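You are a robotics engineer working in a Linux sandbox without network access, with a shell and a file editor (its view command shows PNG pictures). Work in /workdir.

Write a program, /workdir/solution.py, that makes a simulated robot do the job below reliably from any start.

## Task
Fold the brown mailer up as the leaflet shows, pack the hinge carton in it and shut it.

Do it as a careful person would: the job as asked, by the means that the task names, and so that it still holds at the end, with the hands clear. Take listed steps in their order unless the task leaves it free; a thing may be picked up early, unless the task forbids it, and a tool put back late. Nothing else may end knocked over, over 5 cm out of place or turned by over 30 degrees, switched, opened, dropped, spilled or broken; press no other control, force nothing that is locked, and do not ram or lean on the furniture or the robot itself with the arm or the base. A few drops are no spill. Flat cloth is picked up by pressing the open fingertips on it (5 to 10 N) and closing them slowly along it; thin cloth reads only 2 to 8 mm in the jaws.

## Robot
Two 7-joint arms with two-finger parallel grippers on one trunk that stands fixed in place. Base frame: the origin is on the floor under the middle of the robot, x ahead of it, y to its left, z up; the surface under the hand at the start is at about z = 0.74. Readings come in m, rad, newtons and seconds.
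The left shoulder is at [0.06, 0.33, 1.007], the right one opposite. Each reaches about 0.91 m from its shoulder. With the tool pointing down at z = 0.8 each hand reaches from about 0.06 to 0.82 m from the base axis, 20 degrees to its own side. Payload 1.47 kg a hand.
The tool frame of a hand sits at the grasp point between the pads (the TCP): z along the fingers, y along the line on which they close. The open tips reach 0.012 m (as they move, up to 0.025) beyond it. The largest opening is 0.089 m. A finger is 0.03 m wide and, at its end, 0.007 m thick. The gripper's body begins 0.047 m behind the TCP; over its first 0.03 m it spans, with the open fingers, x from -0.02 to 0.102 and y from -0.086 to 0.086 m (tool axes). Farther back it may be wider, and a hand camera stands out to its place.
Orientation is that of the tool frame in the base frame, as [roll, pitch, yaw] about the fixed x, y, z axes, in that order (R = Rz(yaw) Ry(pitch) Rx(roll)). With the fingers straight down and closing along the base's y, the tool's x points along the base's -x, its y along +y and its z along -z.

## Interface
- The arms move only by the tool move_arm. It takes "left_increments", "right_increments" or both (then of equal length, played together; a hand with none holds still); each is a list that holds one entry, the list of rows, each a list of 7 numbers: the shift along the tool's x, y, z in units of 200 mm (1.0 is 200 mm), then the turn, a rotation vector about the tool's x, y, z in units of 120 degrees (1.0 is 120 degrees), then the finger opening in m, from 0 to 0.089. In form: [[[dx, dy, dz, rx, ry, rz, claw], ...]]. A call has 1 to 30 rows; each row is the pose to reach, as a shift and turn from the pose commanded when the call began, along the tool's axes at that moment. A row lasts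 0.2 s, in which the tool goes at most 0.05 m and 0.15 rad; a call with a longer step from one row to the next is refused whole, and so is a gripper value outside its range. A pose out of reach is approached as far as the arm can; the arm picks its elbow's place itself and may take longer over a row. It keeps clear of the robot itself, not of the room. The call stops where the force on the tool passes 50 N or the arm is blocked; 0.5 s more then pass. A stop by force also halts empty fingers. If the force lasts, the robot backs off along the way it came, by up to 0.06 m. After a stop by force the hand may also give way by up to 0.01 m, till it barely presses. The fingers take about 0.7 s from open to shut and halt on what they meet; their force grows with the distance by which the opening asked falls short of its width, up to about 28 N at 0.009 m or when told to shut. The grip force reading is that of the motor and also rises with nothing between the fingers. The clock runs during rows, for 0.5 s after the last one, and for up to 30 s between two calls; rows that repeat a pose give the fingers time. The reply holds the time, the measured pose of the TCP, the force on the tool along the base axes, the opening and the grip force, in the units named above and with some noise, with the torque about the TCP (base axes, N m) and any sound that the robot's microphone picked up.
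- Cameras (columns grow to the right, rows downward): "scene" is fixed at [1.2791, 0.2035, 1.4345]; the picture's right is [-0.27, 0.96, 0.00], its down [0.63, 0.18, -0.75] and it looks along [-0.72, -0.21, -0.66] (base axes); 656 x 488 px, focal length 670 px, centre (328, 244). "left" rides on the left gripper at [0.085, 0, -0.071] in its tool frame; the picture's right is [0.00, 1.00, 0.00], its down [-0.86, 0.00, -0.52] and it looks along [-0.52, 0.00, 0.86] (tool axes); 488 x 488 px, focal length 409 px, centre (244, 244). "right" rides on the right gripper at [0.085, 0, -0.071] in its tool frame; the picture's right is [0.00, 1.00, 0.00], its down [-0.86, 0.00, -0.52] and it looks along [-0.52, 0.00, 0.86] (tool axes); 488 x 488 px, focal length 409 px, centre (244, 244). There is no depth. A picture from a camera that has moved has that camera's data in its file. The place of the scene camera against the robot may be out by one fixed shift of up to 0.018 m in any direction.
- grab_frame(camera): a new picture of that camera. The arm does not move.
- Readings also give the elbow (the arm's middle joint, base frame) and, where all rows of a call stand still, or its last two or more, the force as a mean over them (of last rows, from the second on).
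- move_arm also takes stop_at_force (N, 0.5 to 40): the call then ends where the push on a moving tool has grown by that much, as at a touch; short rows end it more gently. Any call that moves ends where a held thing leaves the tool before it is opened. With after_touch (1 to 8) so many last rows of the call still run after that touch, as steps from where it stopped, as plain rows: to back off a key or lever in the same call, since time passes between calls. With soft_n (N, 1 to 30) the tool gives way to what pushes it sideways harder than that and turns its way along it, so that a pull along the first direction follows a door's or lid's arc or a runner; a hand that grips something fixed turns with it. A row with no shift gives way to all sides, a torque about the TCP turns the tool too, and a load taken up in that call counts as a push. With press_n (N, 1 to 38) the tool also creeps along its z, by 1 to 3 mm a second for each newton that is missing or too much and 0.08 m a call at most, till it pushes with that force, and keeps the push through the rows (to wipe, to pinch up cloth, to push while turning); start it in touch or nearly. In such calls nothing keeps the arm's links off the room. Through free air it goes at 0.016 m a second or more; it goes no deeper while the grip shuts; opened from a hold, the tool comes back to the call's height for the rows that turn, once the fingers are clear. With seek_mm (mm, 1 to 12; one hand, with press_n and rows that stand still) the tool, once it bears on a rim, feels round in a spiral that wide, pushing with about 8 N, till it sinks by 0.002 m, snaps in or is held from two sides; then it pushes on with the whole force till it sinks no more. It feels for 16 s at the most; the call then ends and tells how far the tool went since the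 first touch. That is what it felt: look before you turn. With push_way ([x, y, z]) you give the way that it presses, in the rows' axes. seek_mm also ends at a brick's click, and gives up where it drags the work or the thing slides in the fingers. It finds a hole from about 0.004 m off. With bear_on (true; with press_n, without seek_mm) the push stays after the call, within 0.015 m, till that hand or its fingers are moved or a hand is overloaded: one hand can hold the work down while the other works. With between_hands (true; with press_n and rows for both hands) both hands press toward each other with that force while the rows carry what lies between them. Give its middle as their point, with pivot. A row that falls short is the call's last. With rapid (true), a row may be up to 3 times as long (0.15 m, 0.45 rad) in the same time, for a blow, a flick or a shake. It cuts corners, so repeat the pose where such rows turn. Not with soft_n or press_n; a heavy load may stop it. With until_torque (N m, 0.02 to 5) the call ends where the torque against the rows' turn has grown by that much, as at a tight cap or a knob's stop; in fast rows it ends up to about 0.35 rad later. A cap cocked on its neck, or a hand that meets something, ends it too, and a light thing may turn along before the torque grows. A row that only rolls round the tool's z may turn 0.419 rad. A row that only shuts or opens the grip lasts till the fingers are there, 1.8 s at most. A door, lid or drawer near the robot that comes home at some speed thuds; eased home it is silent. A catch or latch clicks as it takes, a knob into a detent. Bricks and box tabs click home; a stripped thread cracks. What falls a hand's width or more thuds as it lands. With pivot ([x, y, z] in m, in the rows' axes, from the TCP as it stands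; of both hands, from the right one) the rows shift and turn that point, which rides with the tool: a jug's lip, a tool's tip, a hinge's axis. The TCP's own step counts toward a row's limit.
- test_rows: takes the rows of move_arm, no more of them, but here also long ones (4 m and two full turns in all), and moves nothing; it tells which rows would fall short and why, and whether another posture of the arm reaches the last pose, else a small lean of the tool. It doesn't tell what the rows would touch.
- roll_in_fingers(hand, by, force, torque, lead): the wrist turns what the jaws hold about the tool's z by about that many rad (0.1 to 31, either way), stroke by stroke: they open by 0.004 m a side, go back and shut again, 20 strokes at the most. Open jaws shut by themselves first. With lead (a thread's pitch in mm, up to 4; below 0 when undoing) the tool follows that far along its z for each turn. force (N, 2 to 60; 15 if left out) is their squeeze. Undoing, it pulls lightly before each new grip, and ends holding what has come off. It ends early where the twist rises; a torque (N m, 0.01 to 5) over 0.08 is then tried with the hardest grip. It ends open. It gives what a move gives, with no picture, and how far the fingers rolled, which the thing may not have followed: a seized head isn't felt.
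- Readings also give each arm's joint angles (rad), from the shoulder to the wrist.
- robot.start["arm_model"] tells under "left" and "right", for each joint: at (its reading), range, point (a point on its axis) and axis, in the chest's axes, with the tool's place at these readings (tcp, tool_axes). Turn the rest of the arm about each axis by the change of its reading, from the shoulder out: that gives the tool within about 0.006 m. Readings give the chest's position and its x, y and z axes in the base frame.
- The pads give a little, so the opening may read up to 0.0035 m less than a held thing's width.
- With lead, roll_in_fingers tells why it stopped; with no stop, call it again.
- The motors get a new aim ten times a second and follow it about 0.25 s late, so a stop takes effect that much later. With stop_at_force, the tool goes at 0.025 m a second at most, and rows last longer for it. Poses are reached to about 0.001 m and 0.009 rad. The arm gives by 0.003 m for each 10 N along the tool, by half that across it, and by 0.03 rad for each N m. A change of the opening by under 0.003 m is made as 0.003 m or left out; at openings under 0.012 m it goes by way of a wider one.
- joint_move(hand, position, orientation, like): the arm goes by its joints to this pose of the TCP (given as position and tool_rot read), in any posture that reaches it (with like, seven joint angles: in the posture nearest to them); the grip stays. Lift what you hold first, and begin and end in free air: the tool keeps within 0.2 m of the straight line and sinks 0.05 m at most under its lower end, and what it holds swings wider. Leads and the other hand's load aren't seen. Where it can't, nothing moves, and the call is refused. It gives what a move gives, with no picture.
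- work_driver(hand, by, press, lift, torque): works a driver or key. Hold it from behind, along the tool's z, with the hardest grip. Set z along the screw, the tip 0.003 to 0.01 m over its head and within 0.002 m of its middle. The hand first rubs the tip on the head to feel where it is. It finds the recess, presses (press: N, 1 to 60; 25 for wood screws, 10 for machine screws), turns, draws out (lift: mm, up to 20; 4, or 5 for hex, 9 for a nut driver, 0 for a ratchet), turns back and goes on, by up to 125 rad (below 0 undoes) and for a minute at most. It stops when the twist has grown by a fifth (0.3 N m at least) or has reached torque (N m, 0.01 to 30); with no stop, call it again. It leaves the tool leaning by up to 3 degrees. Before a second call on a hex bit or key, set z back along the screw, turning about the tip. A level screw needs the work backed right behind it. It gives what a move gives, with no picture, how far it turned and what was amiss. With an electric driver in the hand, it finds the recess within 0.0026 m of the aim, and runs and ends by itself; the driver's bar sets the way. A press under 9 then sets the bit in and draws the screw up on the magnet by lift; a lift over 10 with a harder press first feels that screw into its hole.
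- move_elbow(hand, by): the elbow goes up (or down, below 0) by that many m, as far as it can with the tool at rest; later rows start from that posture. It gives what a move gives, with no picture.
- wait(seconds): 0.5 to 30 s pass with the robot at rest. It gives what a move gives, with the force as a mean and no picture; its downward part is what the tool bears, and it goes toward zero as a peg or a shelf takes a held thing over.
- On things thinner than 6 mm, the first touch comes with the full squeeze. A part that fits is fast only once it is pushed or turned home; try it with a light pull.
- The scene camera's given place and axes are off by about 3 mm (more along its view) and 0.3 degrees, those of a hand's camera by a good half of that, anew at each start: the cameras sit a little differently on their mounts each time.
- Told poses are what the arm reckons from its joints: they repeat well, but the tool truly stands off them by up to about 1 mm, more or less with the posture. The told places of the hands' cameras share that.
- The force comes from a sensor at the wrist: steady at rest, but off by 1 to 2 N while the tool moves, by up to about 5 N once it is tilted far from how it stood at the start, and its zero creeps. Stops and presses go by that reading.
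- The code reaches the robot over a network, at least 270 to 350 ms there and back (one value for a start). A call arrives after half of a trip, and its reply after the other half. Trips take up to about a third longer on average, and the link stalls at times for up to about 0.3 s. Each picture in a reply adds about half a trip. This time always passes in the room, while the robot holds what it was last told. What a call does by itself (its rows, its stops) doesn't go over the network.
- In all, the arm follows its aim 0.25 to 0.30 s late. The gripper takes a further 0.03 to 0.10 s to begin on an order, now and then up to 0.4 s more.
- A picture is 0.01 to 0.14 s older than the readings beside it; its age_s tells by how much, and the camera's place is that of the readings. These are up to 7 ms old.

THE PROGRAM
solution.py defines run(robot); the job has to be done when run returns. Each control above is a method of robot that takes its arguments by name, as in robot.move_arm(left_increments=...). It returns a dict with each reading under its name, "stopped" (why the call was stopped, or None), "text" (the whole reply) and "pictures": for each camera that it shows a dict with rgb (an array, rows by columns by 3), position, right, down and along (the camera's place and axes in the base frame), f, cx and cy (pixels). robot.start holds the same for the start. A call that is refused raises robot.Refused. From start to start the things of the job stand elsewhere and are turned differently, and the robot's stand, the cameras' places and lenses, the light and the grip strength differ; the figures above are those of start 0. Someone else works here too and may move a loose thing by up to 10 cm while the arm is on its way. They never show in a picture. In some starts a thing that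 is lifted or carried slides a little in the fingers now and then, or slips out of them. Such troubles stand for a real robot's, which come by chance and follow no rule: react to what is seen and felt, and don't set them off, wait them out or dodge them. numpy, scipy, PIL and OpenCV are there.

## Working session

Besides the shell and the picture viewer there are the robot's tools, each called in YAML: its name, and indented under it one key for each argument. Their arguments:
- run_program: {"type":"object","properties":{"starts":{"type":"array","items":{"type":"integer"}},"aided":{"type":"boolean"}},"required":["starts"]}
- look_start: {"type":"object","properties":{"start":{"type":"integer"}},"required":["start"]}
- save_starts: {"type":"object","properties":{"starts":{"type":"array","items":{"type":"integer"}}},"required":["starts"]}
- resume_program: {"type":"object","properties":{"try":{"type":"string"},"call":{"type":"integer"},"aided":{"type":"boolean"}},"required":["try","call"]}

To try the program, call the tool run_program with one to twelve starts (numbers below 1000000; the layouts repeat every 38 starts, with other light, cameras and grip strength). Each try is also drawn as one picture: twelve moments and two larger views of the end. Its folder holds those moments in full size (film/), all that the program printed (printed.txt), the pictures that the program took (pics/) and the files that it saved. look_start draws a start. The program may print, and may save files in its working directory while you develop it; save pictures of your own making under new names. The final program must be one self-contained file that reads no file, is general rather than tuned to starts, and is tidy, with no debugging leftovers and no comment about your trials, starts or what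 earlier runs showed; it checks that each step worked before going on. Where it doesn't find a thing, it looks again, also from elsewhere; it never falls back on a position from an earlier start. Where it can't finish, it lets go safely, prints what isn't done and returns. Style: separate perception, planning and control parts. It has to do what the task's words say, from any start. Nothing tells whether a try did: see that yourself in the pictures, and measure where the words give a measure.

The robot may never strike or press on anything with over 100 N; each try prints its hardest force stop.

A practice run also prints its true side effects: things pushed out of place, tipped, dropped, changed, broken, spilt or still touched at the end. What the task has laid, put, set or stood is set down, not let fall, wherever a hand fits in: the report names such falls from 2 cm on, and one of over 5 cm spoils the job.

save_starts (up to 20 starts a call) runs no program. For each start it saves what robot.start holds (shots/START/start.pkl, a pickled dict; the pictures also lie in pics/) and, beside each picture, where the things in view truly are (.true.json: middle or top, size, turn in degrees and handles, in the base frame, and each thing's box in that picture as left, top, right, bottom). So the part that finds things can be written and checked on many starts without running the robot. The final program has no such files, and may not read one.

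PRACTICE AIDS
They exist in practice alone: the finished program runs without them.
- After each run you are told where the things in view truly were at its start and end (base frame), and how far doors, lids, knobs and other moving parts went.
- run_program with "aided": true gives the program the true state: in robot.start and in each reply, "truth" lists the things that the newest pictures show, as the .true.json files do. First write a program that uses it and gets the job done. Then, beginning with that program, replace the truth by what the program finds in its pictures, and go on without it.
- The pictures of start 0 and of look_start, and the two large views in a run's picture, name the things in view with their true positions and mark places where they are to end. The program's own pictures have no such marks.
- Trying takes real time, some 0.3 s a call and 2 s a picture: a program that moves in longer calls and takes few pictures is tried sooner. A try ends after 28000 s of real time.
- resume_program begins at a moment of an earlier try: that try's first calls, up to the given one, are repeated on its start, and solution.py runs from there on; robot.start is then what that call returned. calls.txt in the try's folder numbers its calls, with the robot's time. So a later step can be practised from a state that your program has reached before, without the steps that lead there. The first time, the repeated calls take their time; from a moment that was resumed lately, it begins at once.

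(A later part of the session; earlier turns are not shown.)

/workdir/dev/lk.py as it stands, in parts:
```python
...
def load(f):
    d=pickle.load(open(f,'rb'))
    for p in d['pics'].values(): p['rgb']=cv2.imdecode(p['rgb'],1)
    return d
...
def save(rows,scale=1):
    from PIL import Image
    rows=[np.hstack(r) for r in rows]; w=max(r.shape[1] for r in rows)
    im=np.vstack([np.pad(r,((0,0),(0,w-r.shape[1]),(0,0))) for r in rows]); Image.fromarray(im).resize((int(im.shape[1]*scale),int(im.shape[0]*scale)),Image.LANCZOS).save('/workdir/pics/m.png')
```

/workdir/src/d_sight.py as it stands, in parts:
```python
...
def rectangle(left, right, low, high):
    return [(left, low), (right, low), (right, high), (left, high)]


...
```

run_program:
  starts: [114,115,116,117,118,119,120,121,122,123,124,125]
  aided: false

```text
start 114: the program ran to its end; ended at 839 s after 407 calls; force stops 0; side effects: none; picture: runs/058_start114/film.png
truly, at the start (base frame, m): brown mailer middle [0.587, 0.049, 0.741], turned 176.0 degrees; hinge carton middle [0.891, -0.143, 0.753], turned -122.0 degrees; brown mailer inside top [0.587, 0.045, 0.743], turned 176.0 degrees; mailer leaflet middle [0.55, -0.304, 0.873], turned 180.0 degrees; brown mailer right lid wing middle [0.48, -0.097, 0.741], turned to 0.0 degrees (shut 90.0, open 0.0); brown mailer tuck flap middle [0.57, -0.175, 0.741], turned to -0.0 degrees (shut 90.0, open 0.0); brown mailer right back ear middle [0.475, -0.018, 0.741], turned to 0.0 degrees (shut 90.0, open 0.0); brown mailer lid middle [0.575, -0.103, 0.741], turned to -0.0 degrees (shut 90.0, open 0.0); brown mailer right inner wall middle [0.417, 0.062, 0.741], turned to 0.0 degrees (shut 90.0, open 0.0); brown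 mailer right wall top middle [0.445, 0.06, 0.741], turned to -0.0 degrees (shut 90.0, open 0.0); brown mailer back wall middle [0.581, -0.028, 0.741], turned to -0.0 degrees (shut 90.0, open 0.0); brown mailer right front ear middle [0.486, 0.132, 0.741], turned to -0.0 degrees (shut 90.0, open 0.0); brown mailer right outer wall middle [0.474, 0.058, 0.741], turned to -0.0 degrees (shut 90.0, open 0.0); brown mailer left lid wing middle [0.67, -0.112, 0.741], turned to 0.0 degrees (shut 90.0, open 0.0); brown mailer front wall middle [0.593, 0.125, 0.741], turned to 0.0 degrees (shut 90.0, open 0.0); brown mailer left back ear middle [0.688, -0.035, 0.741], turned to 0.0 degrees (shut 90.0, open 0.0)
truly, at the end (base frame, m): mailer leaflet middle [0.55, -0.304, 0.873], turned 180.0 degrees; brown mailer right wall top middle [0.501, 0.168, 0.793], turned to 86.6 degrees (shut 90.0, open 0.0); brown mailer right outer wall middle [0.502, 0.171, 0.767], turned to 89.4 degrees (shut 90.0, open 0.0); brown mailer right lid wing middle [0.499, 0.159, 0.773], turned to 93.2 degrees (shut 90.0, open 0.0); brown mailer right inner wall middle [0.501, 0.165, 0.768], turned to 92.6 degrees (shut 90.0, open 0.0); brown mailer lid middle [0.48, 0.086, 0.791], turned to 90.2 degrees (shut 90.0, open 0.0); brown mailer back wall middle [0.431, 0.098, 0.767], turned to 91.4 degrees (shut 90.0, open 0.0)
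truly, parts that move: brown mailer right lid wing turns from 90 (shut) to 0 (open) degrees: 0 at the start, -8.4 to 172 on the way, 93.2 at the end; brown mailer tuck flap turns from 90 (shut) to 0 (open) degrees: -0 at the start, -0 to 126.1 on the way, 89.3 at the end; brown mailer right back ear turns from 90 (shut) to 0 (open) degrees: 0 at the start, -1.2 to 168 on the way, 89.4 at the end; brown mailer lid turns from 90 (shut) to 0 (open) degrees: -0 at the start, -1.4 to 90.2 on the way, 90.2 at the end; brown mailer right inner wall turns from 90 (shut) to 0 (open) degrees: 0 at the start, 0 to 105.9 on the way, 92.6 at the end; brown mailer right wall top turns from 90 (shut) to 0 (open) degrees: -0 at the start, -0 to 88.3 on the way, 86.6 at the end; brown mailer back wall turns from 90 (shut) to 0 (open) degrees: -0 at the start, -0 to 122.1 on the way, 91.4 at the end; brown mailer right front ear turns from 90 (shut) to 0 (open) degrees: -0 at the start, -0.6 to 171.7 on the way, 89.4 at the end
Trouble with the packing: stopped in row 4 (left hand): the held thing left the tool; the commanded pose is now the measured one
The mailer is folded, packed and shut.

start 115: the program ran to its end; ended at 786 s after 383 calls; force stops 0; side effects: none; picture: runs/058_start115/film.png
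truly, at the start (base frame, m): brown mailer middle [0.656, 0.236, 0.741], turned 156.0 degrees; hinge carton middle [0.809, 0.033, 0.753], turned 6.0 degrees; brown mailer inside top [0.654, 0.233, 0.743], turned 156.0 degrees; mailer leaflet middle [0.6, -0.154, 0.873], turned 180.0 degrees; brown mailer right inner wall middle [0.5, 0.306, 0.741], turned to 0.0 degrees (shut 90.0, open 0.0); brown mailer right wall top middle [0.525, 0.294, 0.741], turned to -0.0 degrees (shut 90.0, open 0.0); brown mailer right outer wall middle [0.552, 0.283, 0.741], turned to -0.0 degrees (shut 90.0, open 0.0); brown mailer right back ear middle [0.527, 0.211, 0.741], turned to 0.0 degrees (shut 90.0, open 0.0); brown mailer right front ear middle [0.589, 0.349, 0.741], turned to -0.0 degrees (shut 90.0, open 0.0); brown mailer right lid wing middle [0.507, 0.135, 0.741], turned to 0.0 degrees (shut 90.0, open 0.0); brown mailer tuck flap middle [0.565, 0.032, 0.741], turned to -0.0 degrees (shut 90.0, open 0.0); brown mailer back wall middle [0.625, 0.166, 0.741], turned to -0.0 degrees (shut 90.0, open 0.0); brown mailer front wall middle [0.687, 0.307, 0.741], turned to 0.0 degrees (shut 90.0, open 0.0); brown mailer lid middle [0.594, 0.097, 0.741], turned to -0.0 degrees (shut 90.0, open 0.0); brown mailer left lid wing middle [0.681, 0.058, 0.741], turned to 0.0 degrees (shut 90.0, open 0.0); brown mailer left back ear middle [0.723, 0.124, 0.741], turned to 0.0 degrees (shut 90.0, open 0.0)
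truly, at the end (base frame, m): brown mailer right wall top middle [0.509, 0.317, 0.792], turned to 90.7 degrees (shut 90.0, open 0.0); brown mailer right lid wing middle [0.506, 0.308, 0.772], turned to 93.7 degrees (shut 90.0, open 0.0); brown mailer lid middle [0.486, 0.234, 0.79], turned to 91.3 degrees (shut 90.0, open 0.0); brown mailer right outer wall middle [0.51, 0.32, 0.767], turned to 89.4 degrees (shut 90.0, open 0.0); brown mailer back wall middle [0.437, 0.248, 0.767], turned to 91.4 degrees (shut 90.0, open 0.0); brown mailer left wall top middle [0.464, 0.152, 0.792], turned to 90.8 degrees (shut 90.0, open 0.0); brown mailer tuck flap middle [0.534, 0.222, 0.766], turned to 88.2 degrees (shut 90.0, open 0.0); brown mailer front wall middle [0.536, 0.221, 0.767], turned to 89.1 degrees (shut 90.0, open 0.0); brown mailer left inner wall middle [0.465, 0.156, 0.768], turned to 88.4 degrees (shut 90.0, open 0.0); brown mailer left outer wall middle [0.463, 0.149, 0.767], turned to 89.4 degrees (shut 90.0, open 0.0); mailer leaflet middle [0.6, -0.154, 0.873], turned 180.0 degrees; small white tile middle [0.425, -0.61, 0.746], turned 0.0 degrees; square brown tile middle [0.51, -0.585, 0.746], turned 0.0 degrees
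truly, parts that move: brown mailer right inner wall turns from 90 (shut) to 0 (open) degrees: 0 at the start, 0 to 104.3 on the way, 88.5 at the end; brown mailer right wall top turns from 90 (shut) to 0 (open) degrees: -0 at the start, -0 to 99.4 on the way, 90.7 at the end; brown mailer right outer wall turns from 90 (shut) to 0 (open) degrees: -0 at the start, -0 to 90.5 on the way, 89.4 at the end; brown mailer right back ear turns from 90 (shut) to 0 (open) degrees: 0 at the start, -1.4 to 167.1 on the way, 89.4 at the end; brown mailer right front ear turns from 90 (shut) to 0 (open) degrees: -0 at the start, -0.7 to 170.4 on the way, 89.4 at the end; brown mailer right lid wing turns from 90 (shut) to 0 (open) degrees: 0 at the start, -9.1 to 172 on the way, 93.7 at the end; brown mailer tuck flap turns from 90 (shut) to 0 (open) degrees: -0 at the start, -0 to 114.6 on the way, 88.2 at the end; brown mailer back wall turns from 90 (shut) to 0 (open) degrees: -0 at the start, -0 to 122.8 on the way, 91.4 at the end
The mailer is folded, packed and shut.

start 116: the program ran to its end; ended at 783 s after 389 calls; force stops 0; side effects: none; picture: runs/058_start116/film.png
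truly, at the start (base frame, m): brown mailer middle [0.612, 0.033, 0.741], turned 174.0 degrees; hinge carton middle [0.872, -0.114, 0.753], turned -47.0 degrees; brown mailer inside top [0.612, 0.029, 0.743], turned 174.0 degrees; mailer leaflet middle [0.6, -0.354, 0.873], turned 180.0 degrees; brown mailer right lid wing middle [0.502, -0.11, 0.741], turned to 0.0 degrees (shut 90.0, open 0.0); brown mailer tuck flap middle [0.589, -0.19, 0.741], turned to -0.0 degrees (shut 90.0, open 0.0); brown mailer lid middle [0.597, -0.119, 0.741], turned to -0.0 degrees (shut 90.0, open 0.0); brown mailer right back ear middle [0.498, -0.031, 0.741], turned to 0.0 degrees (shut 90.0, open 0.0); brown mailer back wall middle [0.604, -0.044, 0.741], turned to -0.0 degrees (shut 90.0, open 0.0); brown mailer left lid wing middle [0.691, -0.129, 0.741], turned to 0.0 degrees (shut 90.0, open 0.0); brown mailer right front ear middle [0.513, 0.119, 0.741], turned to -0.0 degrees (shut 90.0, open 0.0); brown mailer right outer wall middle [0.499, 0.044, 0.741], turned to -0.0 degrees (shut 90.0, open 0.0); brown mailer right wall top middle [0.47, 0.047, 0.741], turned to -0.0 degrees (shut 90.0, open 0.0); brown mailer right inner wall middle [0.442, 0.05, 0.741], turned to 0.0 degrees (shut 90.0, open 0.0); brown mailer left back ear middle [0.711, -0.053, 0.741], turned to 0.0 degrees (shut 90.0, open 0.0); brown mailer front wall middle [0.62, 0.109, 0.741], turned to 0.0 degrees (shut 90.0, open 0.0)
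truly, at the end (base frame, m): mailer leaflet middle [0.6, -0.354, 0.873], turned 180.0 degrees; brown mailer right wall top middle [0.506, 0.116, 0.793], turned to 87.4 degrees (shut 90.0, open 0.0); brown mailer right outer wall middle [0.507, 0.119, 0.767], turned to 89.4 degrees (shut 90.0, open 0.0); brown mailer right lid wing middle [0.504, 0.106, 0.772], turned to 95.9 degrees (shut 90.0, open 0.0)
truly, parts that move: brown mailer right lid wing turns from 90 (shut) to 0 (open) degrees: 0 at the start, -7.9 to 172 on the way, 95.9 at the end; brown mailer tuck flap turns from 90 (shut) to 0 (open) degrees: -0 at the start, -0 to 115.4 on the way, 88.7 at the end; brown mailer lid turns from 90 (shut) to 0 (open) degrees: -0 at the start, -1.4 to 90.8 on the way, 90.8 at the end; brown mailer right back ear turns from 90 (shut) to 0 (open) degrees: 0 at the start, -1.3 to 170 on the way, 89.4 at the end; brown mailer back wall turns from 90 (shut) to 0 (open) degrees: -0 at the start, -0 to 122.2 on the way, 91.4 at the end; brown mailer left lid wing turns from 90 (shut) to 0 (open) degrees: 0 at the start, 0 to 172 on the way, 93.7 at the end; brown mailer right front ear turns from 90 (shut) to 0 (open) degrees: -0 at the start, -0.5 to 172 on the way, 89.4 at the end; brown mailer right outer wall turns from 90 (shut) to 0 (open) degrees: -0 at the start, -0.1 to 90.4 on the way, 89.4 at the end
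The mailer is folded, packed and shut.

start 117: the program ran to its end; ended at 780 s after 381 calls; force stops 0; side effects: none; picture: runs/058_start117/film.png
truly, at the start (base frame, m): brown mailer middle [0.59, -0.043, 0.741], turned 170.0 degrees; hinge carton middle [0.761, -0.188, 0.753], turned 154.0 degrees; brown mailer inside top [0.59, -0.047, 0.743], turned 170.0 degrees; mailer leaflet middle [0.543, -0.396, 0.873], turned 179.0 degrees; brown mailer right front ear middle [0.498, 0.05, 0.741], turned to -0.0 degrees (shut 90.0, open 0.0); brown mailer right wall top middle [0.449, -0.019, 0.741], turned to -0.0 degrees (shut 90.0, open 0.0); brown mailer right outer wall middle [0.478, -0.024, 0.741], turned to -0.0 degrees (shut 90.0, open 0.0); brown mailer right inner wall middle [0.422, -0.014, 0.741], turned to 0.0 degrees (shut 90.0, open 0.0); brown mailer tuck flap middle [0.552, -0.264, 0.741], turned to -0.0 degrees (shut 90.0, open 0.0); brown mailer front wall middle [0.603, 0.032, 0.741], turned to 0.0 degrees (shut 90.0, open 0.0); brown mailer lid middle [0.564, -0.194, 0.741], turned to -0.0 degrees (shut 90.0, open 0.0); brown mailer right lid wing middle [0.47, -0.178, 0.741], turned to 0.0 degrees (shut 90.0, open 0.0); brown mailer right back ear middle [0.472, -0.099, 0.741], turned to 0.0 degrees (shut 90.0, open 0.0); brown mailer left lid wing middle [0.658, -0.211, 0.741], turned to 0.0 degrees (shut 90.0, open 0.0); brown mailer back wall middle [0.577, -0.119, 0.741], turned to -0.0 degrees (shut 90.0, open 0.0); brown mailer left front ear middle [0.709, 0.013, 0.741], turned to -0.0 degrees (shut 90.0, open 0.0)
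truly, at the end (base frame, m): mailer leaflet middle [0.543, -0.396, 0.873], turned 179.0 degrees; brown mailer left wall top middle [0.487, -0.097, 0.793], turned to 90.0 degrees (shut 90.0, open 0.0); brown mailer right wall top middle [0.486, 0.073, 0.793], turned to 89.5 degrees (shut 90.0, open 0.0)
truly, parts that move: brown mailer right front ear turns from 90 (shut) to 0 (open) degrees: -0 at the start, -0.5 to 170.1 on the way, 89.4 at the end; brown mailer right wall top turns from 90 (shut) to 0 (open) degrees: -0 at the start, -0.5 to 98 on the way, 89.5 at the end; brown mailer right outer wall turns from 90 (shut) to 0 (open) degrees: -0 at the start, -0.6 to 90.5 on the way, 89.4 at the end; brown mailer right inner wall turns from 90 (shut) to 0 (open) degrees: 0 at the start, -0.3 to 103.6 on the way, 89.7 at the end; brown mailer tuck flap turns from 90 (shut) to 0 (open) degrees: -0 at the start, -0 to 112.2 on the way, 88.2 at the end; brown mailer front wall turns from 90 (shut) to 0 (open) degrees: 0 at the start, 0 to 131.4 on the way, 89.1 at the end; brown mailer lid turns from 90 (shut) to 0 (open) degrees: -0 at the start, -2.6 to 91.2 on the way, 91.2 at the end; brown mailer right lid wing turns from 90 (shut) to 0 (open) degrees: 0 at the start, -8.5 to 172 on the way, 92.8 at the end
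The mailer is folded, packed and shut.

start 118: the program ran to its end; ended at 758 s after 370 calls; force stops 0; side effects: none; picture: runs/058_start118/film.png
truly, at the start (base frame, m): brown mailer middle [0.533, 0.128, 0.741], turned 178.0 degrees; hinge carton middle [0.812, 0.08, 0.753], turned 30.0 degrees; brown mailer inside top [0.533, 0.124, 0.743], turned 178.0 degrees; brown mailer right lid wing middle [0.432, -0.022, 0.741], turned to 0.0 degrees (shut 90.0, open 0.0); brown mailer tuck flap middle [0.524, -0.096, 0.741], turned to -0.0 degrees (shut 90.0, open 0.0); brown mailer lid middle [0.527, -0.025, 0.741], turned to -0.0 degrees (shut 90.0, open 0.0); brown mailer right front ear middle [0.429, 0.208, 0.741], turned to -0.0 degrees (shut 90.0, open 0.0); brown mailer right back ear middle [0.423, 0.057, 0.741], turned to 0.0 degrees (shut 90.0, open 0.0); brown mailer back wall middle [0.53, 0.051, 0.741], turned to -0.0 degrees (shut 90.0, open 0.0); mailer leaflet middle [0.62, -0.233, 0.873], turned -176.0 degrees; brown mailer front wall middle [0.536, 0.204, 0.741], turned to 0.0 degrees (shut 90.0, open 0.0); brown mailer left lid wing middle [0.622, -0.029, 0.741], turned to 0.0 degrees (shut 90.0, open 0.0); brown mailer right outer wall middle [0.419, 0.132, 0.741], turned to -0.0 degrees (shut 90.0, open 0.0); brown mailer right wall top middle [0.39, 0.134, 0.741], turned to -0.0 degrees (shut 90.0, open 0.0); brown mailer right inner wall middle [0.363, 0.135, 0.741], turned to 0.0 degrees (shut 90.0, open 0.0); brown mailer left back ear middle [0.637, 0.048, 0.741], turned to 0.0 degrees (shut 90.0, open 0.0)
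truly, at the end (base frame, m): brown mailer right wall top middle [0.527, 0.205, 0.792], turned to 91.3 degrees (shut 90.0, open 0.0); mailer leaflet middle [0.62, -0.233, 0.873], turned -176.0 degrees; brown mailer right lid wing middle [0.522, 0.197, 0.772], turned to 93.8 degrees (shut 90.0, open 0.0); brown mailer right outer wall middle [0.529, 0.208, 0.767], turned to 89.4 degrees (shut 90.0, open 0.0); brown mailer back wall middle [0.439, 0.158, 0.767], turned to 91.4 degrees (shut 90.0, open 0.0); brown mailer lid middle [0.482, 0.132, 0.79], turned to 91.3 degrees (shut 90.0, open 0.0)
truly, parts that move: brown mailer right lid wing turns from 90 (shut) to 0 (open) degrees: 0 at the start, -9.5 to 172 on the way, 93.8 at the end; brown mailer tuck flap turns from 90 (shut) to 0 (open) degrees: -0 at the start, -0 to 114.7 on the way, 88.2 at the end; brown mailer lid turns from 90 (shut) to 0 (open) degrees: -0 at the start, -1.1 to 91.3 on the way, 91.3 at the end; brown mailer right front ear turns from 90 (shut) to 0 (open) degrees: -0 at the start, -0.7 to 169 on the way, 89.4 at the end; brown mailer right back ear turns from 90 (shut) to 0 (open) degrees: 0 at the start, -1.4 to 172 on the way, 89.4 at the end; brown mailer back wall turns from 90 (shut) to 0 (open) degrees: -0 at the start, -0 to 123.3 on the way, 91.4 at the end; brown mailer front wall turns from 90 (shut) to 0 (open) degrees: 0 at the start, 0 to 133.5 on the way, 89.1 at the end; brown mailer left lid wing turns from 90 (shut) to 0 (open) degrees: 0 at the start, 0 to 172 on the way, 94.2 at the end
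The mailer is folded, packed and shut.

start 119: the program ran to its end; ended at 738 s after 368 calls; force stops 0; side effects: none; picture: runs/058_start119/film.png
truly, at the start (base frame, m): brown mailer middle [0.514, 0.163, 0.741], turned 152.0 degrees; hinge carton middle [0.802, -0.012, 0.753], turned -128.0 degrees; brown mailer inside top [0.512, 0.159, 0.743], turned 152.0 degrees; mosaic sample middle [0.66, -0.551, 0.817], turned 0.0 degrees; square brown tile middle [0.46, -0.635, 0.746], turned 0.0 degrees; square white tile middle [0.475, -0.72, 0.746], turned 0.0 degrees; brown mailer right front ear middle [0.454, 0.28, 0.741], turned to -0.0 degrees (shut 90.0, open 0.0); short teal tile middle [0.403, -0.735, 0.746], turned 90.0 degrees; brown mailer right inner wall middle [0.363, 0.243, 0.741], turned to 0.0 degrees (shut 90.0, open 0.0); brown mailer right wall top middle [0.387, 0.23, 0.741], turned to -0.0 degrees (shut 90.0, open 0.0); brown mailer right outer wall middle [0.413, 0.216, 0.741], turned to -0.0 degrees (shut 90.0, open 0.0); square teal tile middle [0.475, -0.805, 0.746], turned 0.0 degrees; brown mailer front wall middle [0.55, 0.231, 0.741], turned to 0.0 degrees (shut 90.0, open 0.0); laying grid middle [0.66, -0.765, 0.748], turned 0.0 degrees; brown mailer right back ear middle [0.383, 0.146, 0.741], turned to 0.0 degrees (shut 90.0, open 0.0); short brown tile middle [0.335, -0.805, 0.746], turned 90.0 degrees
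truly, at the end (base frame, m): brown mailer right wall top middle [0.51, 0.27, 0.793], turned to 89.6 degrees (shut 90.0, open 0.0); brown mailer right lid wing middle [0.507, 0.26, 0.772], turned to 95.4 degrees (shut 90.0, open 0.0); brown mailer right outer wall middle [0.511, 0.273, 0.767], turned to 89.4 degrees (shut 90.0, open 0.0); brown mailer lid middle [0.488, 0.188, 0.79], turned to 91.2 degrees (shut 90.0, open 0.0); mailer leaflet middle [0.565, -0.197, 0.873], turned 179.0 degrees; brown mailer back wall middle [0.439, 0.201, 0.767], turned to 91.4 degrees (shut 90.0, open 0.0); brown mailer tuck flap middle [0.535, 0.175, 0.766], turned to 88.3 degrees (shut 90.0, open 0.0); brown mailer front wall middle [0.538, 0.174, 0.767], turned to 89.0 degrees (shut 90.0, open 0.0); brown mailer left wall top middle [0.466, 0.105, 0.793], turned to 89.5 degrees (shut 90.0, open 0.0); brown mailer left inner wall middle [0.467, 0.109, 0.768], turned to 89.6 degrees (shut 90.0, open 0.0); mosaic sample middle [0.66, -0.551, 0.817], turned 0.0 degrees; brown mailer left outer wall middle [0.465, 0.102, 0.767], turned to 89.4 degrees (shut 90.0, open 0.0); square brown tile middle [0.46, -0.635, 0.746], turned 0.0 degrees
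truly, parts that move: brown mailer right front ear turns from 90 (shut) to 0 (open) degrees: -0 at the start, -0.8 to 170.7 on the way, 89.4 at the end; brown mailer right inner wall turns from 90 (shut) to 0 (open) degrees: 0 at the start, 0 to 108.2 on the way, 89.6 at the end; brown mailer right wall top turns from 90 (shut) to 0 (open) degrees: -0 at the start, -0 to 98.7 on the way, 89.6 at the end; brown mailer right outer wall turns from 90 (shut) to 0 (open) degrees: -0 at the start, -0 to 90.5 on the way, 89.4 at the end; brown mailer front wall turns from 90 (shut) to 0 (open) degrees: 0 at the start, 0 to 133.8 on the way, 89 at the end; brown mailer right back ear turns from 90 (shut) to 0 (open) degrees: 0 at the start, -1.4 to 169.5 on the way, 89.4 at the end; brown mailer back wall turns from 90 (shut) to 0 (open) degrees: -0 at the start, -0 to 122.7 on the way, 91.4 at the end; brown mailer left back ear turns from 90 (shut) to 0 (open) degrees: 0 at the start, -1.3 to 166.3 on the way, 89.4 at the end
The mailer is folded, packed and shut.

start 120: the program ran to its end; ended at 800 s after 386 calls; force stops 0; side effects: none; picture: runs/058_start120/film.png
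truly, at the start (base frame, m): brown mailer middle [0.549, 0.07, 0.741], turned -152.0 degrees; hinge carton middle [0.811, -0.112, 0.753], turned -34.0 degrees; brown mailer inside top [0.551, 0.067, 0.743], turned -152.0 degrees; mailer leaflet middle [0.561, -0.297, 0.873], turned -179.0 degrees; brown mailer right lid wing middle [0.538, -0.11, 0.741], turned to 0.0 degrees (shut 90.0, open 0.0); brown mailer right back ear middle [0.49, -0.047, 0.741], turned to 0.0 degrees (shut 90.0, open 0.0); brown mailer right inner wall middle [0.398, -0.01, 0.741], turned to 0.0 degrees (shut 90.0, open 0.0); brown mailer right wall top middle [0.423, 0.003, 0.741], turned to -0.0 degrees (shut 90.0, open 0.0); brown mailer right outer wall middle [0.449, 0.016, 0.741], turned to -0.0 degrees (shut 90.0, open 0.0); brown mailer lid middle [0.621, -0.064, 0.741], turned to -0.0 degrees (shut 90.0, open 0.0); brown mailer tuck flap middle [0.655, -0.127, 0.741], turned to -0.0 degrees (shut 90.0, open 0.0); brown mailer back wall middle [0.586, 0.002, 0.741], turned to -0.0 degrees (shut 90.0, open 0.0); brown mailer right front ear middle [0.419, 0.086, 0.741], turned to -0.0 degrees (shut 90.0, open 0.0); brown mailer front wall middle [0.513, 0.138, 0.741], turned to 0.0 degrees (shut 90.0, open 0.0); brown mailer left front ear middle [0.608, 0.188, 0.741], turned to -0.0 degrees (shut 90.0, open 0.0); brown mailer left lid wing middle [0.706, -0.02, 0.741], turned to 0.0 degrees (shut 90.0, open 0.0)
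truly, at the end (base frame, m): mailer leaflet middle [0.561, -0.297, 0.873], turned -179.0 degrees; brown mailer right wall top middle [0.507, 0.168, 0.792], turned to 91.0 degrees (shut 90.0, open 0.0); brown mailer right outer wall middle [0.508, 0.171, 0.767], turned to 89.4 degrees (shut 90.0, open 0.0); brown mailer right lid wing middle [0.505, 0.159, 0.772], turned to 93.8 degrees (shut 90.0, open 0.0); brown mailer lid middle [0.486, 0.086, 0.79], turned to 91.2 degrees (shut 90.0, open 0.0); brown mailer back wall middle [0.437, 0.098, 0.767], turned to 91.4 degrees (shut 90.0, open 0.0)
truly, parts that move: brown mailer right lid wing turns from 90 (shut) to 0 (open) degrees: 0 at the start, -9.7 to 172 on the way, 93.8 at the end; brown mailer right back ear turns from 90 (shut) to 0 (open) degrees: 0 at the start, -1.4 to 168.1 on the way, 89.4 at the end; brown mailer right inner wall turns from 90 (shut) to 0 (open) degrees: 0 at the start, 0 to 101.9 on the way, 88.2 at the end; brown mailer right wall top turns from 90 (shut) to 0 (open) degrees: -0 at the start, -0 to 98.7 on the way, 91 at the end; brown mailer right outer wall turns from 90 (shut) to 0 (open) degrees: -0 at the start, -0.1 to 90.5 on the way, 89.4 at the end; brown mailer lid turns from 90 (shut) to 0 (open) degrees: -0 at the start, -2.4 to 91.2 on the way, 91.2 at the end; brown mailer tuck flap turns from 90 (shut) to 0 (open) degrees: -0 at the start, -0 to 111.9 on the way, 88.3 at the end; brown mailer back wall turns from 90 (shut) to 0 (open) degrees: -0 at the start, -0 to 130.4 on the way, 91.4 at the end
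The mailer is folded, packed and shut.

start 121: the program ran to its end; ended at 744 s after 371 calls; force stops 0; side effects: none; picture: runs/058_start121/film.png
truly, at the start (base frame, m): brown mailer middle [0.588, 0.042, 0.741], turned 162.0 degrees; hinge carton middle [0.813, -0.007, 0.753], turned -99.0 degrees; brown mailer inside top [0.587, 0.038, 0.743], turned 162.0 degrees; mailer leaflet middle [0.55, -0.304, 0.873], turned 180.0 degrees; brown mailer right front ear middle [0.509, 0.146, 0.741], turned to 0.0 degrees (shut 90.0, open 0.0); brown mailer right inner wall middle [0.425, 0.093, 0.742], turned to -0.0 degrees (shut 90.0, open 0.0); brown mailer right wall top middle [0.452, 0.085, 0.742], turned to -0.0 degrees (shut 90.0, open 0.0); brown mailer right outer wall middle [0.48, 0.076, 0.742], turned to 0.0 degrees (shut 90.0, open 0.0); brown mailer tuck flap middle [0.52, -0.172, 0.741], turned to -0.0 degrees (shut 90.0, open 0.0); brown mailer front wall middle [0.612, 0.115, 0.741], turned to 0.0 degrees (shut 90.0, open 0.0); brown mailer left lid wing middle [0.633, -0.134, 0.741], turned to 0.0 degrees (shut 90.0, open 0.0); brown mailer lid middle [0.542, -0.104, 0.741], turned to -0.0 degrees (shut 90.0, open 0.0); brown mailer right back ear middle [0.463, 0.002, 0.741], turned to 0.0 degrees (shut 90.0, open 0.0); brown mailer right lid wing middle [0.451, -0.076, 0.741], turned to 0.0 degrees (shut 90.0, open 0.0); brown mailer back wall middle [0.565, -0.032, 0.741], turned to 0.0 degrees (shut 90.0, open 0.0); brown mailer left back ear middle [0.667, -0.063, 0.741], turned to 0.0 degrees (shut 90.0, open 0.0)
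truly, at the end (base frame, m): mailer leaflet middle [0.55, -0.305, 0.873], turned 180.0 degrees; brown mailer right wall top middle [0.507, 0.17, 0.793], turned to 89.9 degrees (shut 90.0, open 0.0); brown mailer right outer wall middle [0.508, 0.173, 0.767], turned to 89.4 degrees (shut 90.0, open 0.0); brown mailer right lid wing middle [0.505, 0.16, 0.773], turned to 94.0 degrees (shut 90.0, open 0.0); brown mailer lid middle [0.485, 0.087, 0.791], turned to 89.9 degrees (shut 90.0, open 0.0); brown mailer back wall middle [0.436, 0.1, 0.767], turned to 91.3 degrees (shut 90.0, open 0.0)
truly, parts that move: brown mailer right front ear turns from 90 (shut) to 0 (open) degrees: 0 at the start, -0.6 to 172 on the way, 89.4 at the end; brown mailer right inner wall turns from 90 (shut) to 0 (open) degrees: -0 at the start, -0 to 109.6 on the way, 89.3 at the end; brown mailer right wall top turns from 90 (shut) to 0 (open) degrees: -0 at the start, -0 to 99.6 on the way, 89.9 at the end; brown mailer right outer wall turns from 90 (shut) to 0 (open) degrees: 0 at the start, 0 to 90.5 on the way, 89.4 at the end; brown mailer tuck flap turns from 90 (shut) to 0 (open) degrees: -0 at the start, -0.2 to 117.8 on the way, 89.7 at the end; brown mailer front wall turns from 90 (shut) to 0 (open) degrees: 0 at the start, 0 to 132.5 on the way, 89.1 at the end; brown mailer left lid wing turns from 90 (shut) to 0 (open) degrees: 0 at the start, 0 to 172 on the way, 92.7 at the end; brown mailer lid turns from 90 (shut) to 0 (open) degrees: -0 at the start, -1.4 to 89.9 on the way, 89.9 at the end
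The mailer is folded, packed and shut.

start 122: the program ran to its end; ended at 793 s after 384 calls; force stops 0; side effects: none; picture: runs/058_start122/film.png
truly, at the start (base frame, m): brown mailer middle [0.583, 0.188, 0.741], turned -175.0 degrees; hinge carton middle [0.824, -0.01, 0.753], turned 104.0 degrees; brown mailer inside top [0.583, 0.184, 0.743], turned -175.0 degrees; mailer leaflet middle [0.6, -0.204, 0.873], turned 180.0 degrees; brown mailer right lid wing middle [0.5, 0.027, 0.741], turned to 0.0 degrees (shut 90.0, open 0.0); brown mailer right front ear middle [0.47, 0.255, 0.741], turned to -0.0 degrees (shut 90.0, open 0.0); brown mailer tuck flap middle [0.601, -0.036, 0.741], turned to -0.0 degrees (shut 90.0, open 0.0); brown mailer right inner wall middle [0.413, 0.174, 0.741], turned to 0.0 degrees (shut 90.0, open 0.0); brown mailer right wall top middle [0.441, 0.176, 0.741], turned to -0.0 degrees (shut 90.0, open 0.0); brown mailer right outer wall middle [0.469, 0.179, 0.741], turned to -0.0 degrees (shut 90.0, open 0.0); brown mailer lid middle [0.595, 0.036, 0.741], turned to -0.0 degrees (shut 90.0, open 0.0); brown mailer right back ear middle [0.482, 0.104, 0.741], turned to 0.0 degrees (shut 90.0, open 0.0); brown mailer front wall middle [0.577, 0.264, 0.741], turned to 0.0 degrees (shut 90.0, open 0.0); brown mailer back wall middle [0.589, 0.111, 0.741], turned to -0.0 degrees (shut 90.0, open 0.0); brown mailer left lid wing middle [0.69, 0.042, 0.741], turned to 0.0 degrees (shut 90.0, open 0.0)
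truly, at the end (base frame, m): brown mailer right wall top middle [0.508, 0.268, 0.792], turned to 90.6 degrees (shut 90.0, open 0.0); brown mailer right lid wing middle [0.505, 0.259, 0.772], turned to 94.1 degrees (shut 90.0, open 0.0); brown mailer right outer wall middle [0.508, 0.272, 0.767], turned to 89.4 degrees (shut 90.0, open 0.0); brown mailer lid middle [0.485, 0.186, 0.79], turned to 91.3 degrees (shut 90.0, open 0.0); brown mailer back wall middle [0.437, 0.199, 0.767], turned to 91.3 degrees (shut 90.0, open 0.0); mailer leaflet middle [0.6, -0.204, 0.873], turned 180.0 degrees; brown mailer tuck flap middle [0.533, 0.174, 0.766], turned to 88.2 degrees (shut 90.0, open 0.0); brown mailer front wall middle [0.536, 0.173, 0.767], turned to 89.2 degrees (shut 90.0, open 0.0); brown mailer left wall top middle [0.464, 0.104, 0.793], turned to 89.8 degrees (shut 90.0, open 0.0); brown mailer left inner wall middle [0.465, 0.107, 0.768], turned to 89.4 degrees (shut 90.0, open 0.0); brown mailer left outer wall middle [0.463, 0.1, 0.767], turned to 89.4 degrees (shut 90.0, open 0.0)
truly, parts that move: brown mailer right lid wing turns from 90 (shut) to 0 (open) degrees: 0 at the start, -7.7 to 172 on the way, 94.1 at the end; brown mailer right front ear turns from 90 (shut) to 0 (open) degrees: -0 at the start, -0.6 to 172 on the way, 89.4 at the end; brown mailer tuck flap turns from 90 (shut) to 0 (open) degrees: -0 at the start, -0 to 118.6 on the way, 88.2 at the end; brown mailer right inner wall turns from 90 (shut) to 0 (open) degrees: 0 at the start, 0 to 101.6 on the way, 88.6 at the end; brown mailer right wall top turns from 90 (shut) to 0 (open) degrees: -0 at the start, -0 to 99.5 on the way, 90.6 at the end; brown mailer right outer wall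 turns from 90 (shut) to 0 (open) degrees: -0 at the start, -0 to 90.5 on the way, 89.4 at the end; brown mailer lid turns from 90 (shut) to 0 (open) degrees: -0 at the start, -1.9 to 91.3 on the way, 91.3 at the end; brown mailer right back ear turns from 90 (shut) to 0 (open) degrees: 0 at the start, -1.4 to 170.5 on the way, 89.4 at the end
The mailer is folded, packed and shut.

start 123: the program ran to its end; ended at 792 s after 378 calls; force stops 0; side effects: none; picture: runs/058_start123/film.png
truly, at the start (base frame, m): brown mailer middle [0.571, 0.079, 0.741], turned -148.0 degrees; hinge carton middle [0.822, -0.091, 0.753], turned -113.0 degrees; brown mailer inside top [0.573, 0.076, 0.743], turned -148.0 degrees; mailer leaflet middle [0.57, -0.298, 0.873], turned -179.0 degrees; brown mailer right lid wing middle [0.571, -0.102, 0.741], turned to 0.0 degrees (shut 90.0, open 0.0); brown mailer right back ear middle [0.52, -0.042, 0.741], turned to 0.0 degrees (shut 90.0, open 0.0); brown mailer right inner wall middle [0.426, -0.011, 0.741], turned to 0.0 degrees (shut 90.0, open 0.0); brown mailer right wall top middle [0.45, 0.004, 0.741], turned to -0.0 degrees (shut 90.0, open 0.0); brown mailer right outer wall middle [0.474, 0.019, 0.741], turned to -0.0 degrees (shut 90.0, open 0.0); brown mailer right front ear middle [0.44, 0.087, 0.741], turned to -0.0 degrees (shut 90.0, open 0.0); brown mailer lid middle [0.651, -0.051, 0.741], turned to -0.0 degrees (shut 90.0, open 0.0); brown mailer front wall middle [0.531, 0.144, 0.741], turned to 0.0 degrees (shut 90.0, open 0.0); brown mailer tuck flap middle [0.689, -0.112, 0.741], turned to -0.0 degrees (shut 90.0, open 0.0); brown mailer back wall middle [0.612, 0.013, 0.741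], turned to -0.0 degrees (shut 90.0, open 0.0); brown mailer left front ear middle [0.622, 0.2, 0.741], turned to -0.0 degrees (shut 90.0, open 0.0); brown mailer left outer wall middle [0.668, 0.139, 0.741], turned to -0.0 degrees (shut 90.0, open 0.0)
truly, at the end (base frame, m): mailer leaflet middle [0.57, -0.298, 0.873], turned -179.0 degrees; brown mailer right wall top middle [0.51, 0.167, 0.793], turned to 89.2 degrees (shut 90.0, open 0.0); brown mailer right outer wall middle [0.511, 0.171, 0.767], turned to 89.4 degrees (shut 90.0, open 0.0); brown mailer right lid wing middle [0.508, 0.158, 0.772], turned to 94.7 degrees (shut 90.0, open 0.0); brown mailer lid middle [0.487, 0.085, 0.79], turned to 91.2 degrees (shut 90.0, open 0.0); brown mailer back wall middle [0.439, 0.099, 0.767], turned to 91.5 degrees (shut 90.0, open 0.0)
truly, parts that move: brown mailer right lid wing turns from 90 (shut) to 0 (open) degrees: 0 at the start, -7.8 to 172 on the way, 94.7 at the end; brown mailer right back ear turns from 90 (shut) to 0 (open) degrees: 0 at the start, -1.2 to 167.9 on the way, 89.4 at the end; brown mailer right inner wall turns from 90 (shut) to 0 (open) degrees: 0 at the start, 0 to 109.6 on the way, 90 at the end; brown mailer right wall top turns from 90 (shut) to 0 (open) degrees: -0 at the start, -0 to 99.1 on the way, 89.2 at the end; brown mailer right outer wall turns from 90 (shut) to 0 (open) degrees: -0 at the start, -0 to 90.5 on the way, 89.4 at the end; brown mailer right front ear turns from 90 (shut) to 0 (open) degrees: -0 at the start, -0.5 to 171.4 on the way, 89.4 at the end; brown mailer lid turns from 90 (shut) to 0 (open) degrees: -0 at the start, -1.4 to 91.2 on the way, 91.2 at the end; brown mailer front wall turns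 from 90 (shut) to 0 (open) degrees: 0 at the start, 0 to 132.7 on the way, 89 at the end
The mailer is folded, packed and shut.

start 124: the program ran to its end; ended at 793 s after 394 calls; force stops 0; side effects: none; picture: runs/058_start124/film.png
truly, at the start (base frame, m): brown mailer middle [0.59, 0.07, 0.742], turned 146.0 degrees; hinge carton middle [0.792, -0.077, 0.753], turned -49.0 degrees; brown mailer inside top [0.588, 0.067, 0.743], turned 146.0 degrees; brown mailer tuck flap middle [0.463, -0.115, 0.741], turned to -0.0 degrees (shut 90.0, open 0.0); mailer leaflet middle [0.55, -0.304, 0.873], turned 180.0 degrees; brown mailer lid middle [0.504, -0.056, 0.741], turned to -0.0 degrees (shut 90.0, open 0.0); brown mailer right lid wing middle [0.425, -0.002, 0.741], turned to 0.0 degrees (shut 90.0, open 0.0); brown mailer left lid wing middle [0.582, -0.11, 0.742], turned to 0.0 degrees (shut 90.0, open 0.0); brown mailer back wall middle [0.546, 0.007, 0.741], turned to -0.0 degrees (shut 90.0, open 0.0); brown mailer right inner wall middle [0.449, 0.167, 0.742], turned to 0.0 degrees (shut 90.0, open 0.0); brown mailer right wall top middle [0.472, 0.151, 0.742], turned to 0.0 degrees (shut 90.0, open 0.0); brown mailer right back ear middle [0.459, 0.068, 0.742], turned to 0.0 degrees (shut 90.0, open 0.0); brown mailer right outer wall middle [0.496, 0.135, 0.742], turned to 0.0 degrees (shut 90.0, open 0.0); brown mailer left back ear middle [0.635, -0.053, 0.742], turned to 0.0 degrees (shut 90.0, open 0.0); brown mailer right front ear middle [0.544, 0.193, 0.741], turned to 0.0 degrees (shut 90.0, open 0.0); brown mailer left outer wall middle [0.684, 0.006, 0.741], turned to -0.0 degrees (shut 90.0, open 0.0)
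truly, at the end (base frame, m): mailer leaflet middle [0.55, -0.304, 0.873], turned 180.0 degrees; brown mailer right wall top middle [0.508, 0.168, 0.792], turned to 91.0 degrees (shut 90.0, open 0.0); brown mailer right outer wall middle [0.509, 0.171, 0.767], turned to 89.4 degrees (shut 90.0, open 0.0); brown mailer right lid wing middle [0.505, 0.158, 0.773], turned to 94.1 degrees (shut 90.0, open 0.0); brown mailer lid middle [0.486, 0.085, 0.791], turned to 90.0 degrees (shut 90.0, open 0.0); brown mailer back wall middle [0.437, 0.098, 0.767], turned to 91.5 degrees (shut 90.0, open 0.0)
truly, parts that move: brown mailer tuck flap turns from 90 (shut) to 0 (open) degrees: -0 at the start, -0 to 116.6 on the way, 89.5 at the end; brown mailer lid turns from 90 (shut) to 0 (open) degrees: -0 at the start, -1.4 to 90 on the way, 90 at the end; brown mailer right lid wing turns from 90 (shut) to 0 (open) degrees: 0 at the start, -9.9 to 172 on the way, 94.1 at the end; brown mailer left lid wing turns from 90 (shut) to 0 (open) degrees: 0 at the start, 0 to 172 on the way, 95.3 at the end; brown mailer back wall turns from 90 (shut) to 0 (open) degrees: -0 at the start, -0 to 130 on the way, 91.5 at the end; brown mailer right inner wall turns from 90 (shut) to 0 (open) degrees: 0 at the start, -0.1 to 105.6 on the way, 88.2 at the end; brown mailer right wall top turns from 90 (shut) to 0 (open) degrees: 0 at the start, -0.2 to 99.4 on the way, 91 at the end; brown mailer right back ear turns from 90 (shut) to 0 (open) degrees: 0 at the start, -1.2 to 171.1 on the way, 89.4 at the end
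The mailer is folded, packed and shut.

start 125: the program ran to its end; ended at 800 s after 386 calls; force stops 0; side effects: none; picture: runs/058_start125/film.png
truly, at the start (base frame, m): brown mailer middle [0.536, 0.232, 0.741], turned -152.0 degrees; hinge carton middle [0.86, 0.157, 0.753], turned -18.0 degrees; brown mailer inside top [0.538, 0.228, 0.743], turned -152.0 degrees; mailer leaflet middle [0.55, -0.154, 0.873], turned 180.0 degrees; brown mailer right lid wing middle [0.524, 0.052, 0.741], turned to 0.0 degrees (shut 90.0, open 0.0); brown mailer right back ear middle [0.477, 0.114, 0.741], turned to 0.0 degrees (shut 90.0, open 0.0); brown mailer tuck flap middle [0.642, 0.034, 0.741], turned to -0.0 degrees (shut 90.0, open 0.0); brown mailer lid middle [0.608, 0.097, 0.741], turned to -0.0 degrees (shut 90.0, open 0.0); brown mailer right inner wall middle [0.385, 0.151, 0.741], turned to 0.0 degrees (shut 90.0, open 0.0); brown mailer right wall top middle [0.41, 0.164, 0.741], turned to -0.0 degrees (shut 90.0, open 0.0); brown mailer right outer wall middle [0.435, 0.178, 0.741], turned to -0.0 degrees (shut 90.0, open 0.0); brown mailer back wall middle [0.572, 0.164, 0.741], turned to -0.0 degrees (shut 90.0, open 0.0); brown mailer right front ear middle [0.406, 0.248, 0.741], turned to -0.0 degrees (shut 90.0, open 0.0); brown mailer front wall middle [0.5, 0.299, 0.741], turned to 0.0 degrees (shut 90.0, open 0.0); brown mailer left front ear middle [0.594, 0.349, 0.741], turned to -0.0 degrees (shut 90.0, open 0.0); brown mailer left lid wing middle [0.692, 0.142, 0.741], turned to 0.0 degrees (shut 90.0, open 0.0)
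truly, at the end (base frame, m): brown mailer right wall top middle [0.511, 0.316, 0.793], turned to 89.7 degrees (shut 90.0, open 0.0); brown mailer right lid wing middle [0.508, 0.308, 0.772], turned to 93.1 degrees (shut 90.0, open 0.0); brown mailer lid middle [0.489, 0.234, 0.79], turned to 91.2 degrees (shut 90.0, open 0.0); brown mailer right outer wall middle [0.512, 0.32, 0.767], turned to 89.4 degrees (shut 90.0, open 0.0); brown mailer back wall middle [0.44, 0.247, 0.767], turned to 91.4 degrees (shut 90.0, open 0.0); brown mailer left wall top middle [0.467, 0.152, 0.792], turned to 90.6 degrees (shut 90.0, open 0.0); mailer leaflet middle [0.55, -0.154, 0.873], turned 180.0 degrees; brown mailer tuck flap middle [0.536, 0.222, 0.766], turned to 88.3 degrees (shut 90.0, open 0.0); brown mailer front wall middle [0.539, 0.221, 0.767], turned to 89.0 degrees (shut 90.0, open 0.0); brown mailer left inner wall middle [0.468, 0.155, 0.768], turned to 88.6 degrees (shut 90.0, open 0.0); brown mailer left outer wall middle [0.466, 0.148, 0.767], turned to 89.4 degrees (shut 90.0, open 0.0); square brown tile middle [0.46, -0.585, 0.746], turned 0.0 degrees; small white tile middle [0.375, -0.61, 0.746], turned 0.0 degrees
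truly, parts that move: brown mailer right lid wing turns from 90 (shut) to 0 (open) degrees: 0 at the start, -9.6 to 172 on the way, 93.1 at the end; brown mailer right back ear turns from 90 (shut) to 0 (open) degrees: 0 at the start, -1.2 to 170.5 on the way, 89.4 at the end; brown mailer tuck flap turns from 90 (shut) to 0 (open) degrees: -0 at the start, -0 to 119.5 on the way, 88.3 at the end; brown mailer lid turns from 90 (shut) to 0 (open) degrees: -0 at the start, -1.5 to 91.2 on the way, 91.2 at the end; brown mailer right inner wall turns from 90 (shut) to 0 (open) degrees: 0 at the start, 0 to 109 on the way, 89.5 at the end; brown mailer right wall top turns from 90 (shut) to 0 (open) degrees: -0 at the start, -0 to 99.2 on the way, 89.7 at the end; brown mailer right outer wall turns from 90 (shut) to 0 (open) degrees: -0 at the start, -0 to 90.4 on the way, 89.4 at the end; brown mailer back wall turns from 90 (shut) to 0 (open) degrees: -0 at the start, -0 to 121.8 on the way, 91.4 at the end
The mailer is folded, packed and shut.
```

View /workdir/runs/058_start114/film.png

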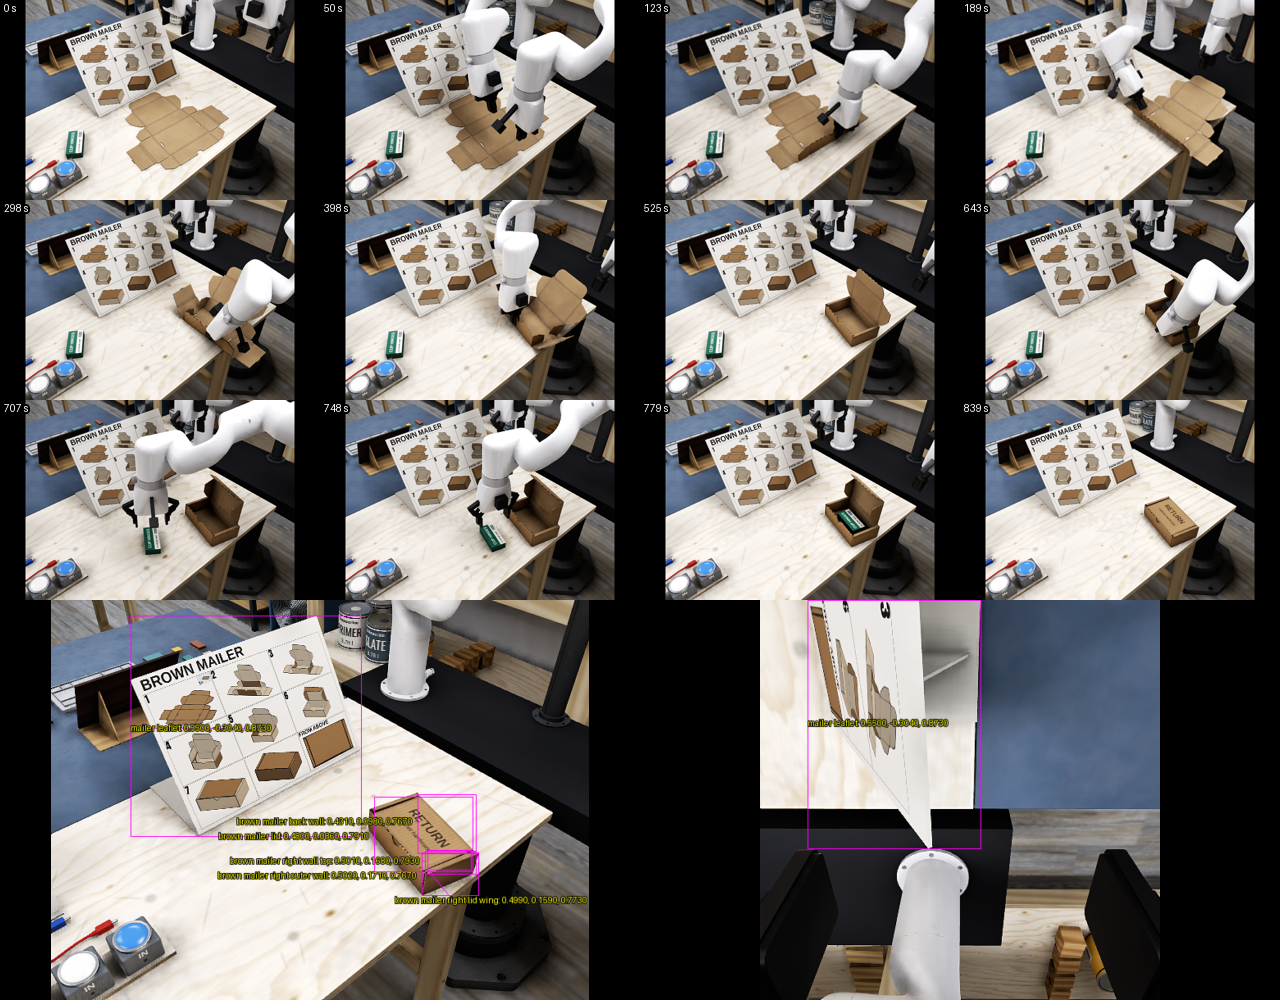

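```bash
cd /workdir && cp solution.py old/solution_058.py; ls runs/058_start114 runs/058_start114/film; ls runs/058_start114/pics | grep png | tail -24 | tr '\n' ' '; cat dev/mont.py
```

```text
runs/058_start114:
calls.txt
film
film.png
pics
printed.txt
solution.py

runs/058_start114/film:
00_0s.png
01_50s.png
02_123s.png
03_189s.png
04_298s.png
05_398s.png
06_525s.png
07_643s.png
08_707s.png
09_748s.png
10_779s.png
11_839s.png
391_scene.png 392_left.png 393_right.png 394_scene.png 395_left.png 396_right.png 399_scene.png 400_left.png 401_right.png 407_scene.png 408_left.png 409_right.png 415_scene.png 416_left.png 417_right.png 418_scene.png 419_left.png 420_right.png 427_scene.png 428_left.png 429_right.png 440_scene.png 441_left.png 442_right.png import sys
from PIL import Image, ImageDraw
def mont(files,out,cols=3,scale=1.0,crop=None):
    ims=[Image.open(f).convert('RGB') for f in files]
    if crop: ims=[i.crop(crop) for i in ims]
    ims=[i.resize((int(i.width*scale),int(i.height*scale)),Image.LANCZOS) for i in ims]
    w=max(i.width for i in ims);h=max(i.height for i in ims)
    W=Image.new('RGB',(w*min(cols,len(ims)),h*((len(ims)+cols-1)//cols)))
    for k,i in enumerate(ims):
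        d=ImageDraw.Draw(i); d.rectangle((0,0,120,11),fill=(0,0,0)); d.text((2,0),files[k].split('/')[-1][:-4],fill=(255,255,0))
        W.paste(i,(w*(k%cols),h*(k//cols)))
    W.save(out)
if __name__=='__main__':
    mont(sys.argv[3:],'/workdir/pics/m.png',int(sys.argv[1]),float(sys.argv[2]))
```

```bash
cd /workdir && cat > dev/ends.py <<'EOF'
"""for each try: the last hand view that shows green (packed) and the last views (shut), cropped around the mailer"""
import sys,glob,json,re,numpy as np
from PIL import Image, ImageDraw
runs=sorted(sum([glob.glob('/workdir/runs/%s*'%p) for p in sys.argv[1:]],[]))
S=150; W=Image.new('RGB',(S*8,S*((len(runs)+1)//2)))
def brownbox(a):
    r,g,b=np.log(a+10.).transpose(2,0,1); return r-b
def crop(f,P,half=115):
    d=json.load(open(f[:-4]+'.json')); v=P-np.array(d['position']); z=v@d['along']
    u=d['cx']+d['f']*(v@d['right'])/z; w=d['cy']+d['f']*(v@d['down'])/z; h=half/1000*d['f']/z
    return Image.open(f).convert('RGB').crop((int(u-h),int(w-h),int(u+h),int(w+h))).resize((S,S),Image.LANCZOS)
for k,r in enumerate(runs):
    sc=sorted(glob.glob(r+'/pics/*_scene.png')); n=lambda f:int(f.split('/')[-1][:3])
    d=json.load(open(r+'/pics/%03d_left.json'%(n(sc[-1])+1))); p,a=np.array(d['position']),np.array(d['along'])
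    e=json.load(open(r+'/pics/%03d_right.json'%(n(sc[-1])+2))); q,b=np.array(e['position']),np.array(e['along'])
    P=(p+a*(0.76-p[2])/a[2]+q+b*(0.76-q[2])/b[2])/2
    fs=[sc[-2],sc[-1],r+'/pics/%03d_left.png'%(n(sc[-1])+1),r+'/pics/%03d_right.png'%(n(sc[-1])+2)]
    for j,f in enumerate(fs):
        im=crop(f,P,140)
        if j==0: dr=ImageDraw.Draw(im); dr.rectangle((0,0,22,11),fill=0); dr.text((2,0),r.split('start')[-1],fill=(255,255,0))
        W.paste(im,(S*(4*(k%2)+j),S*(k//2)))
W.save('/workdir/pics/m.png')
EOF
python dev/ends.py 058
```

```text
(no output)
```

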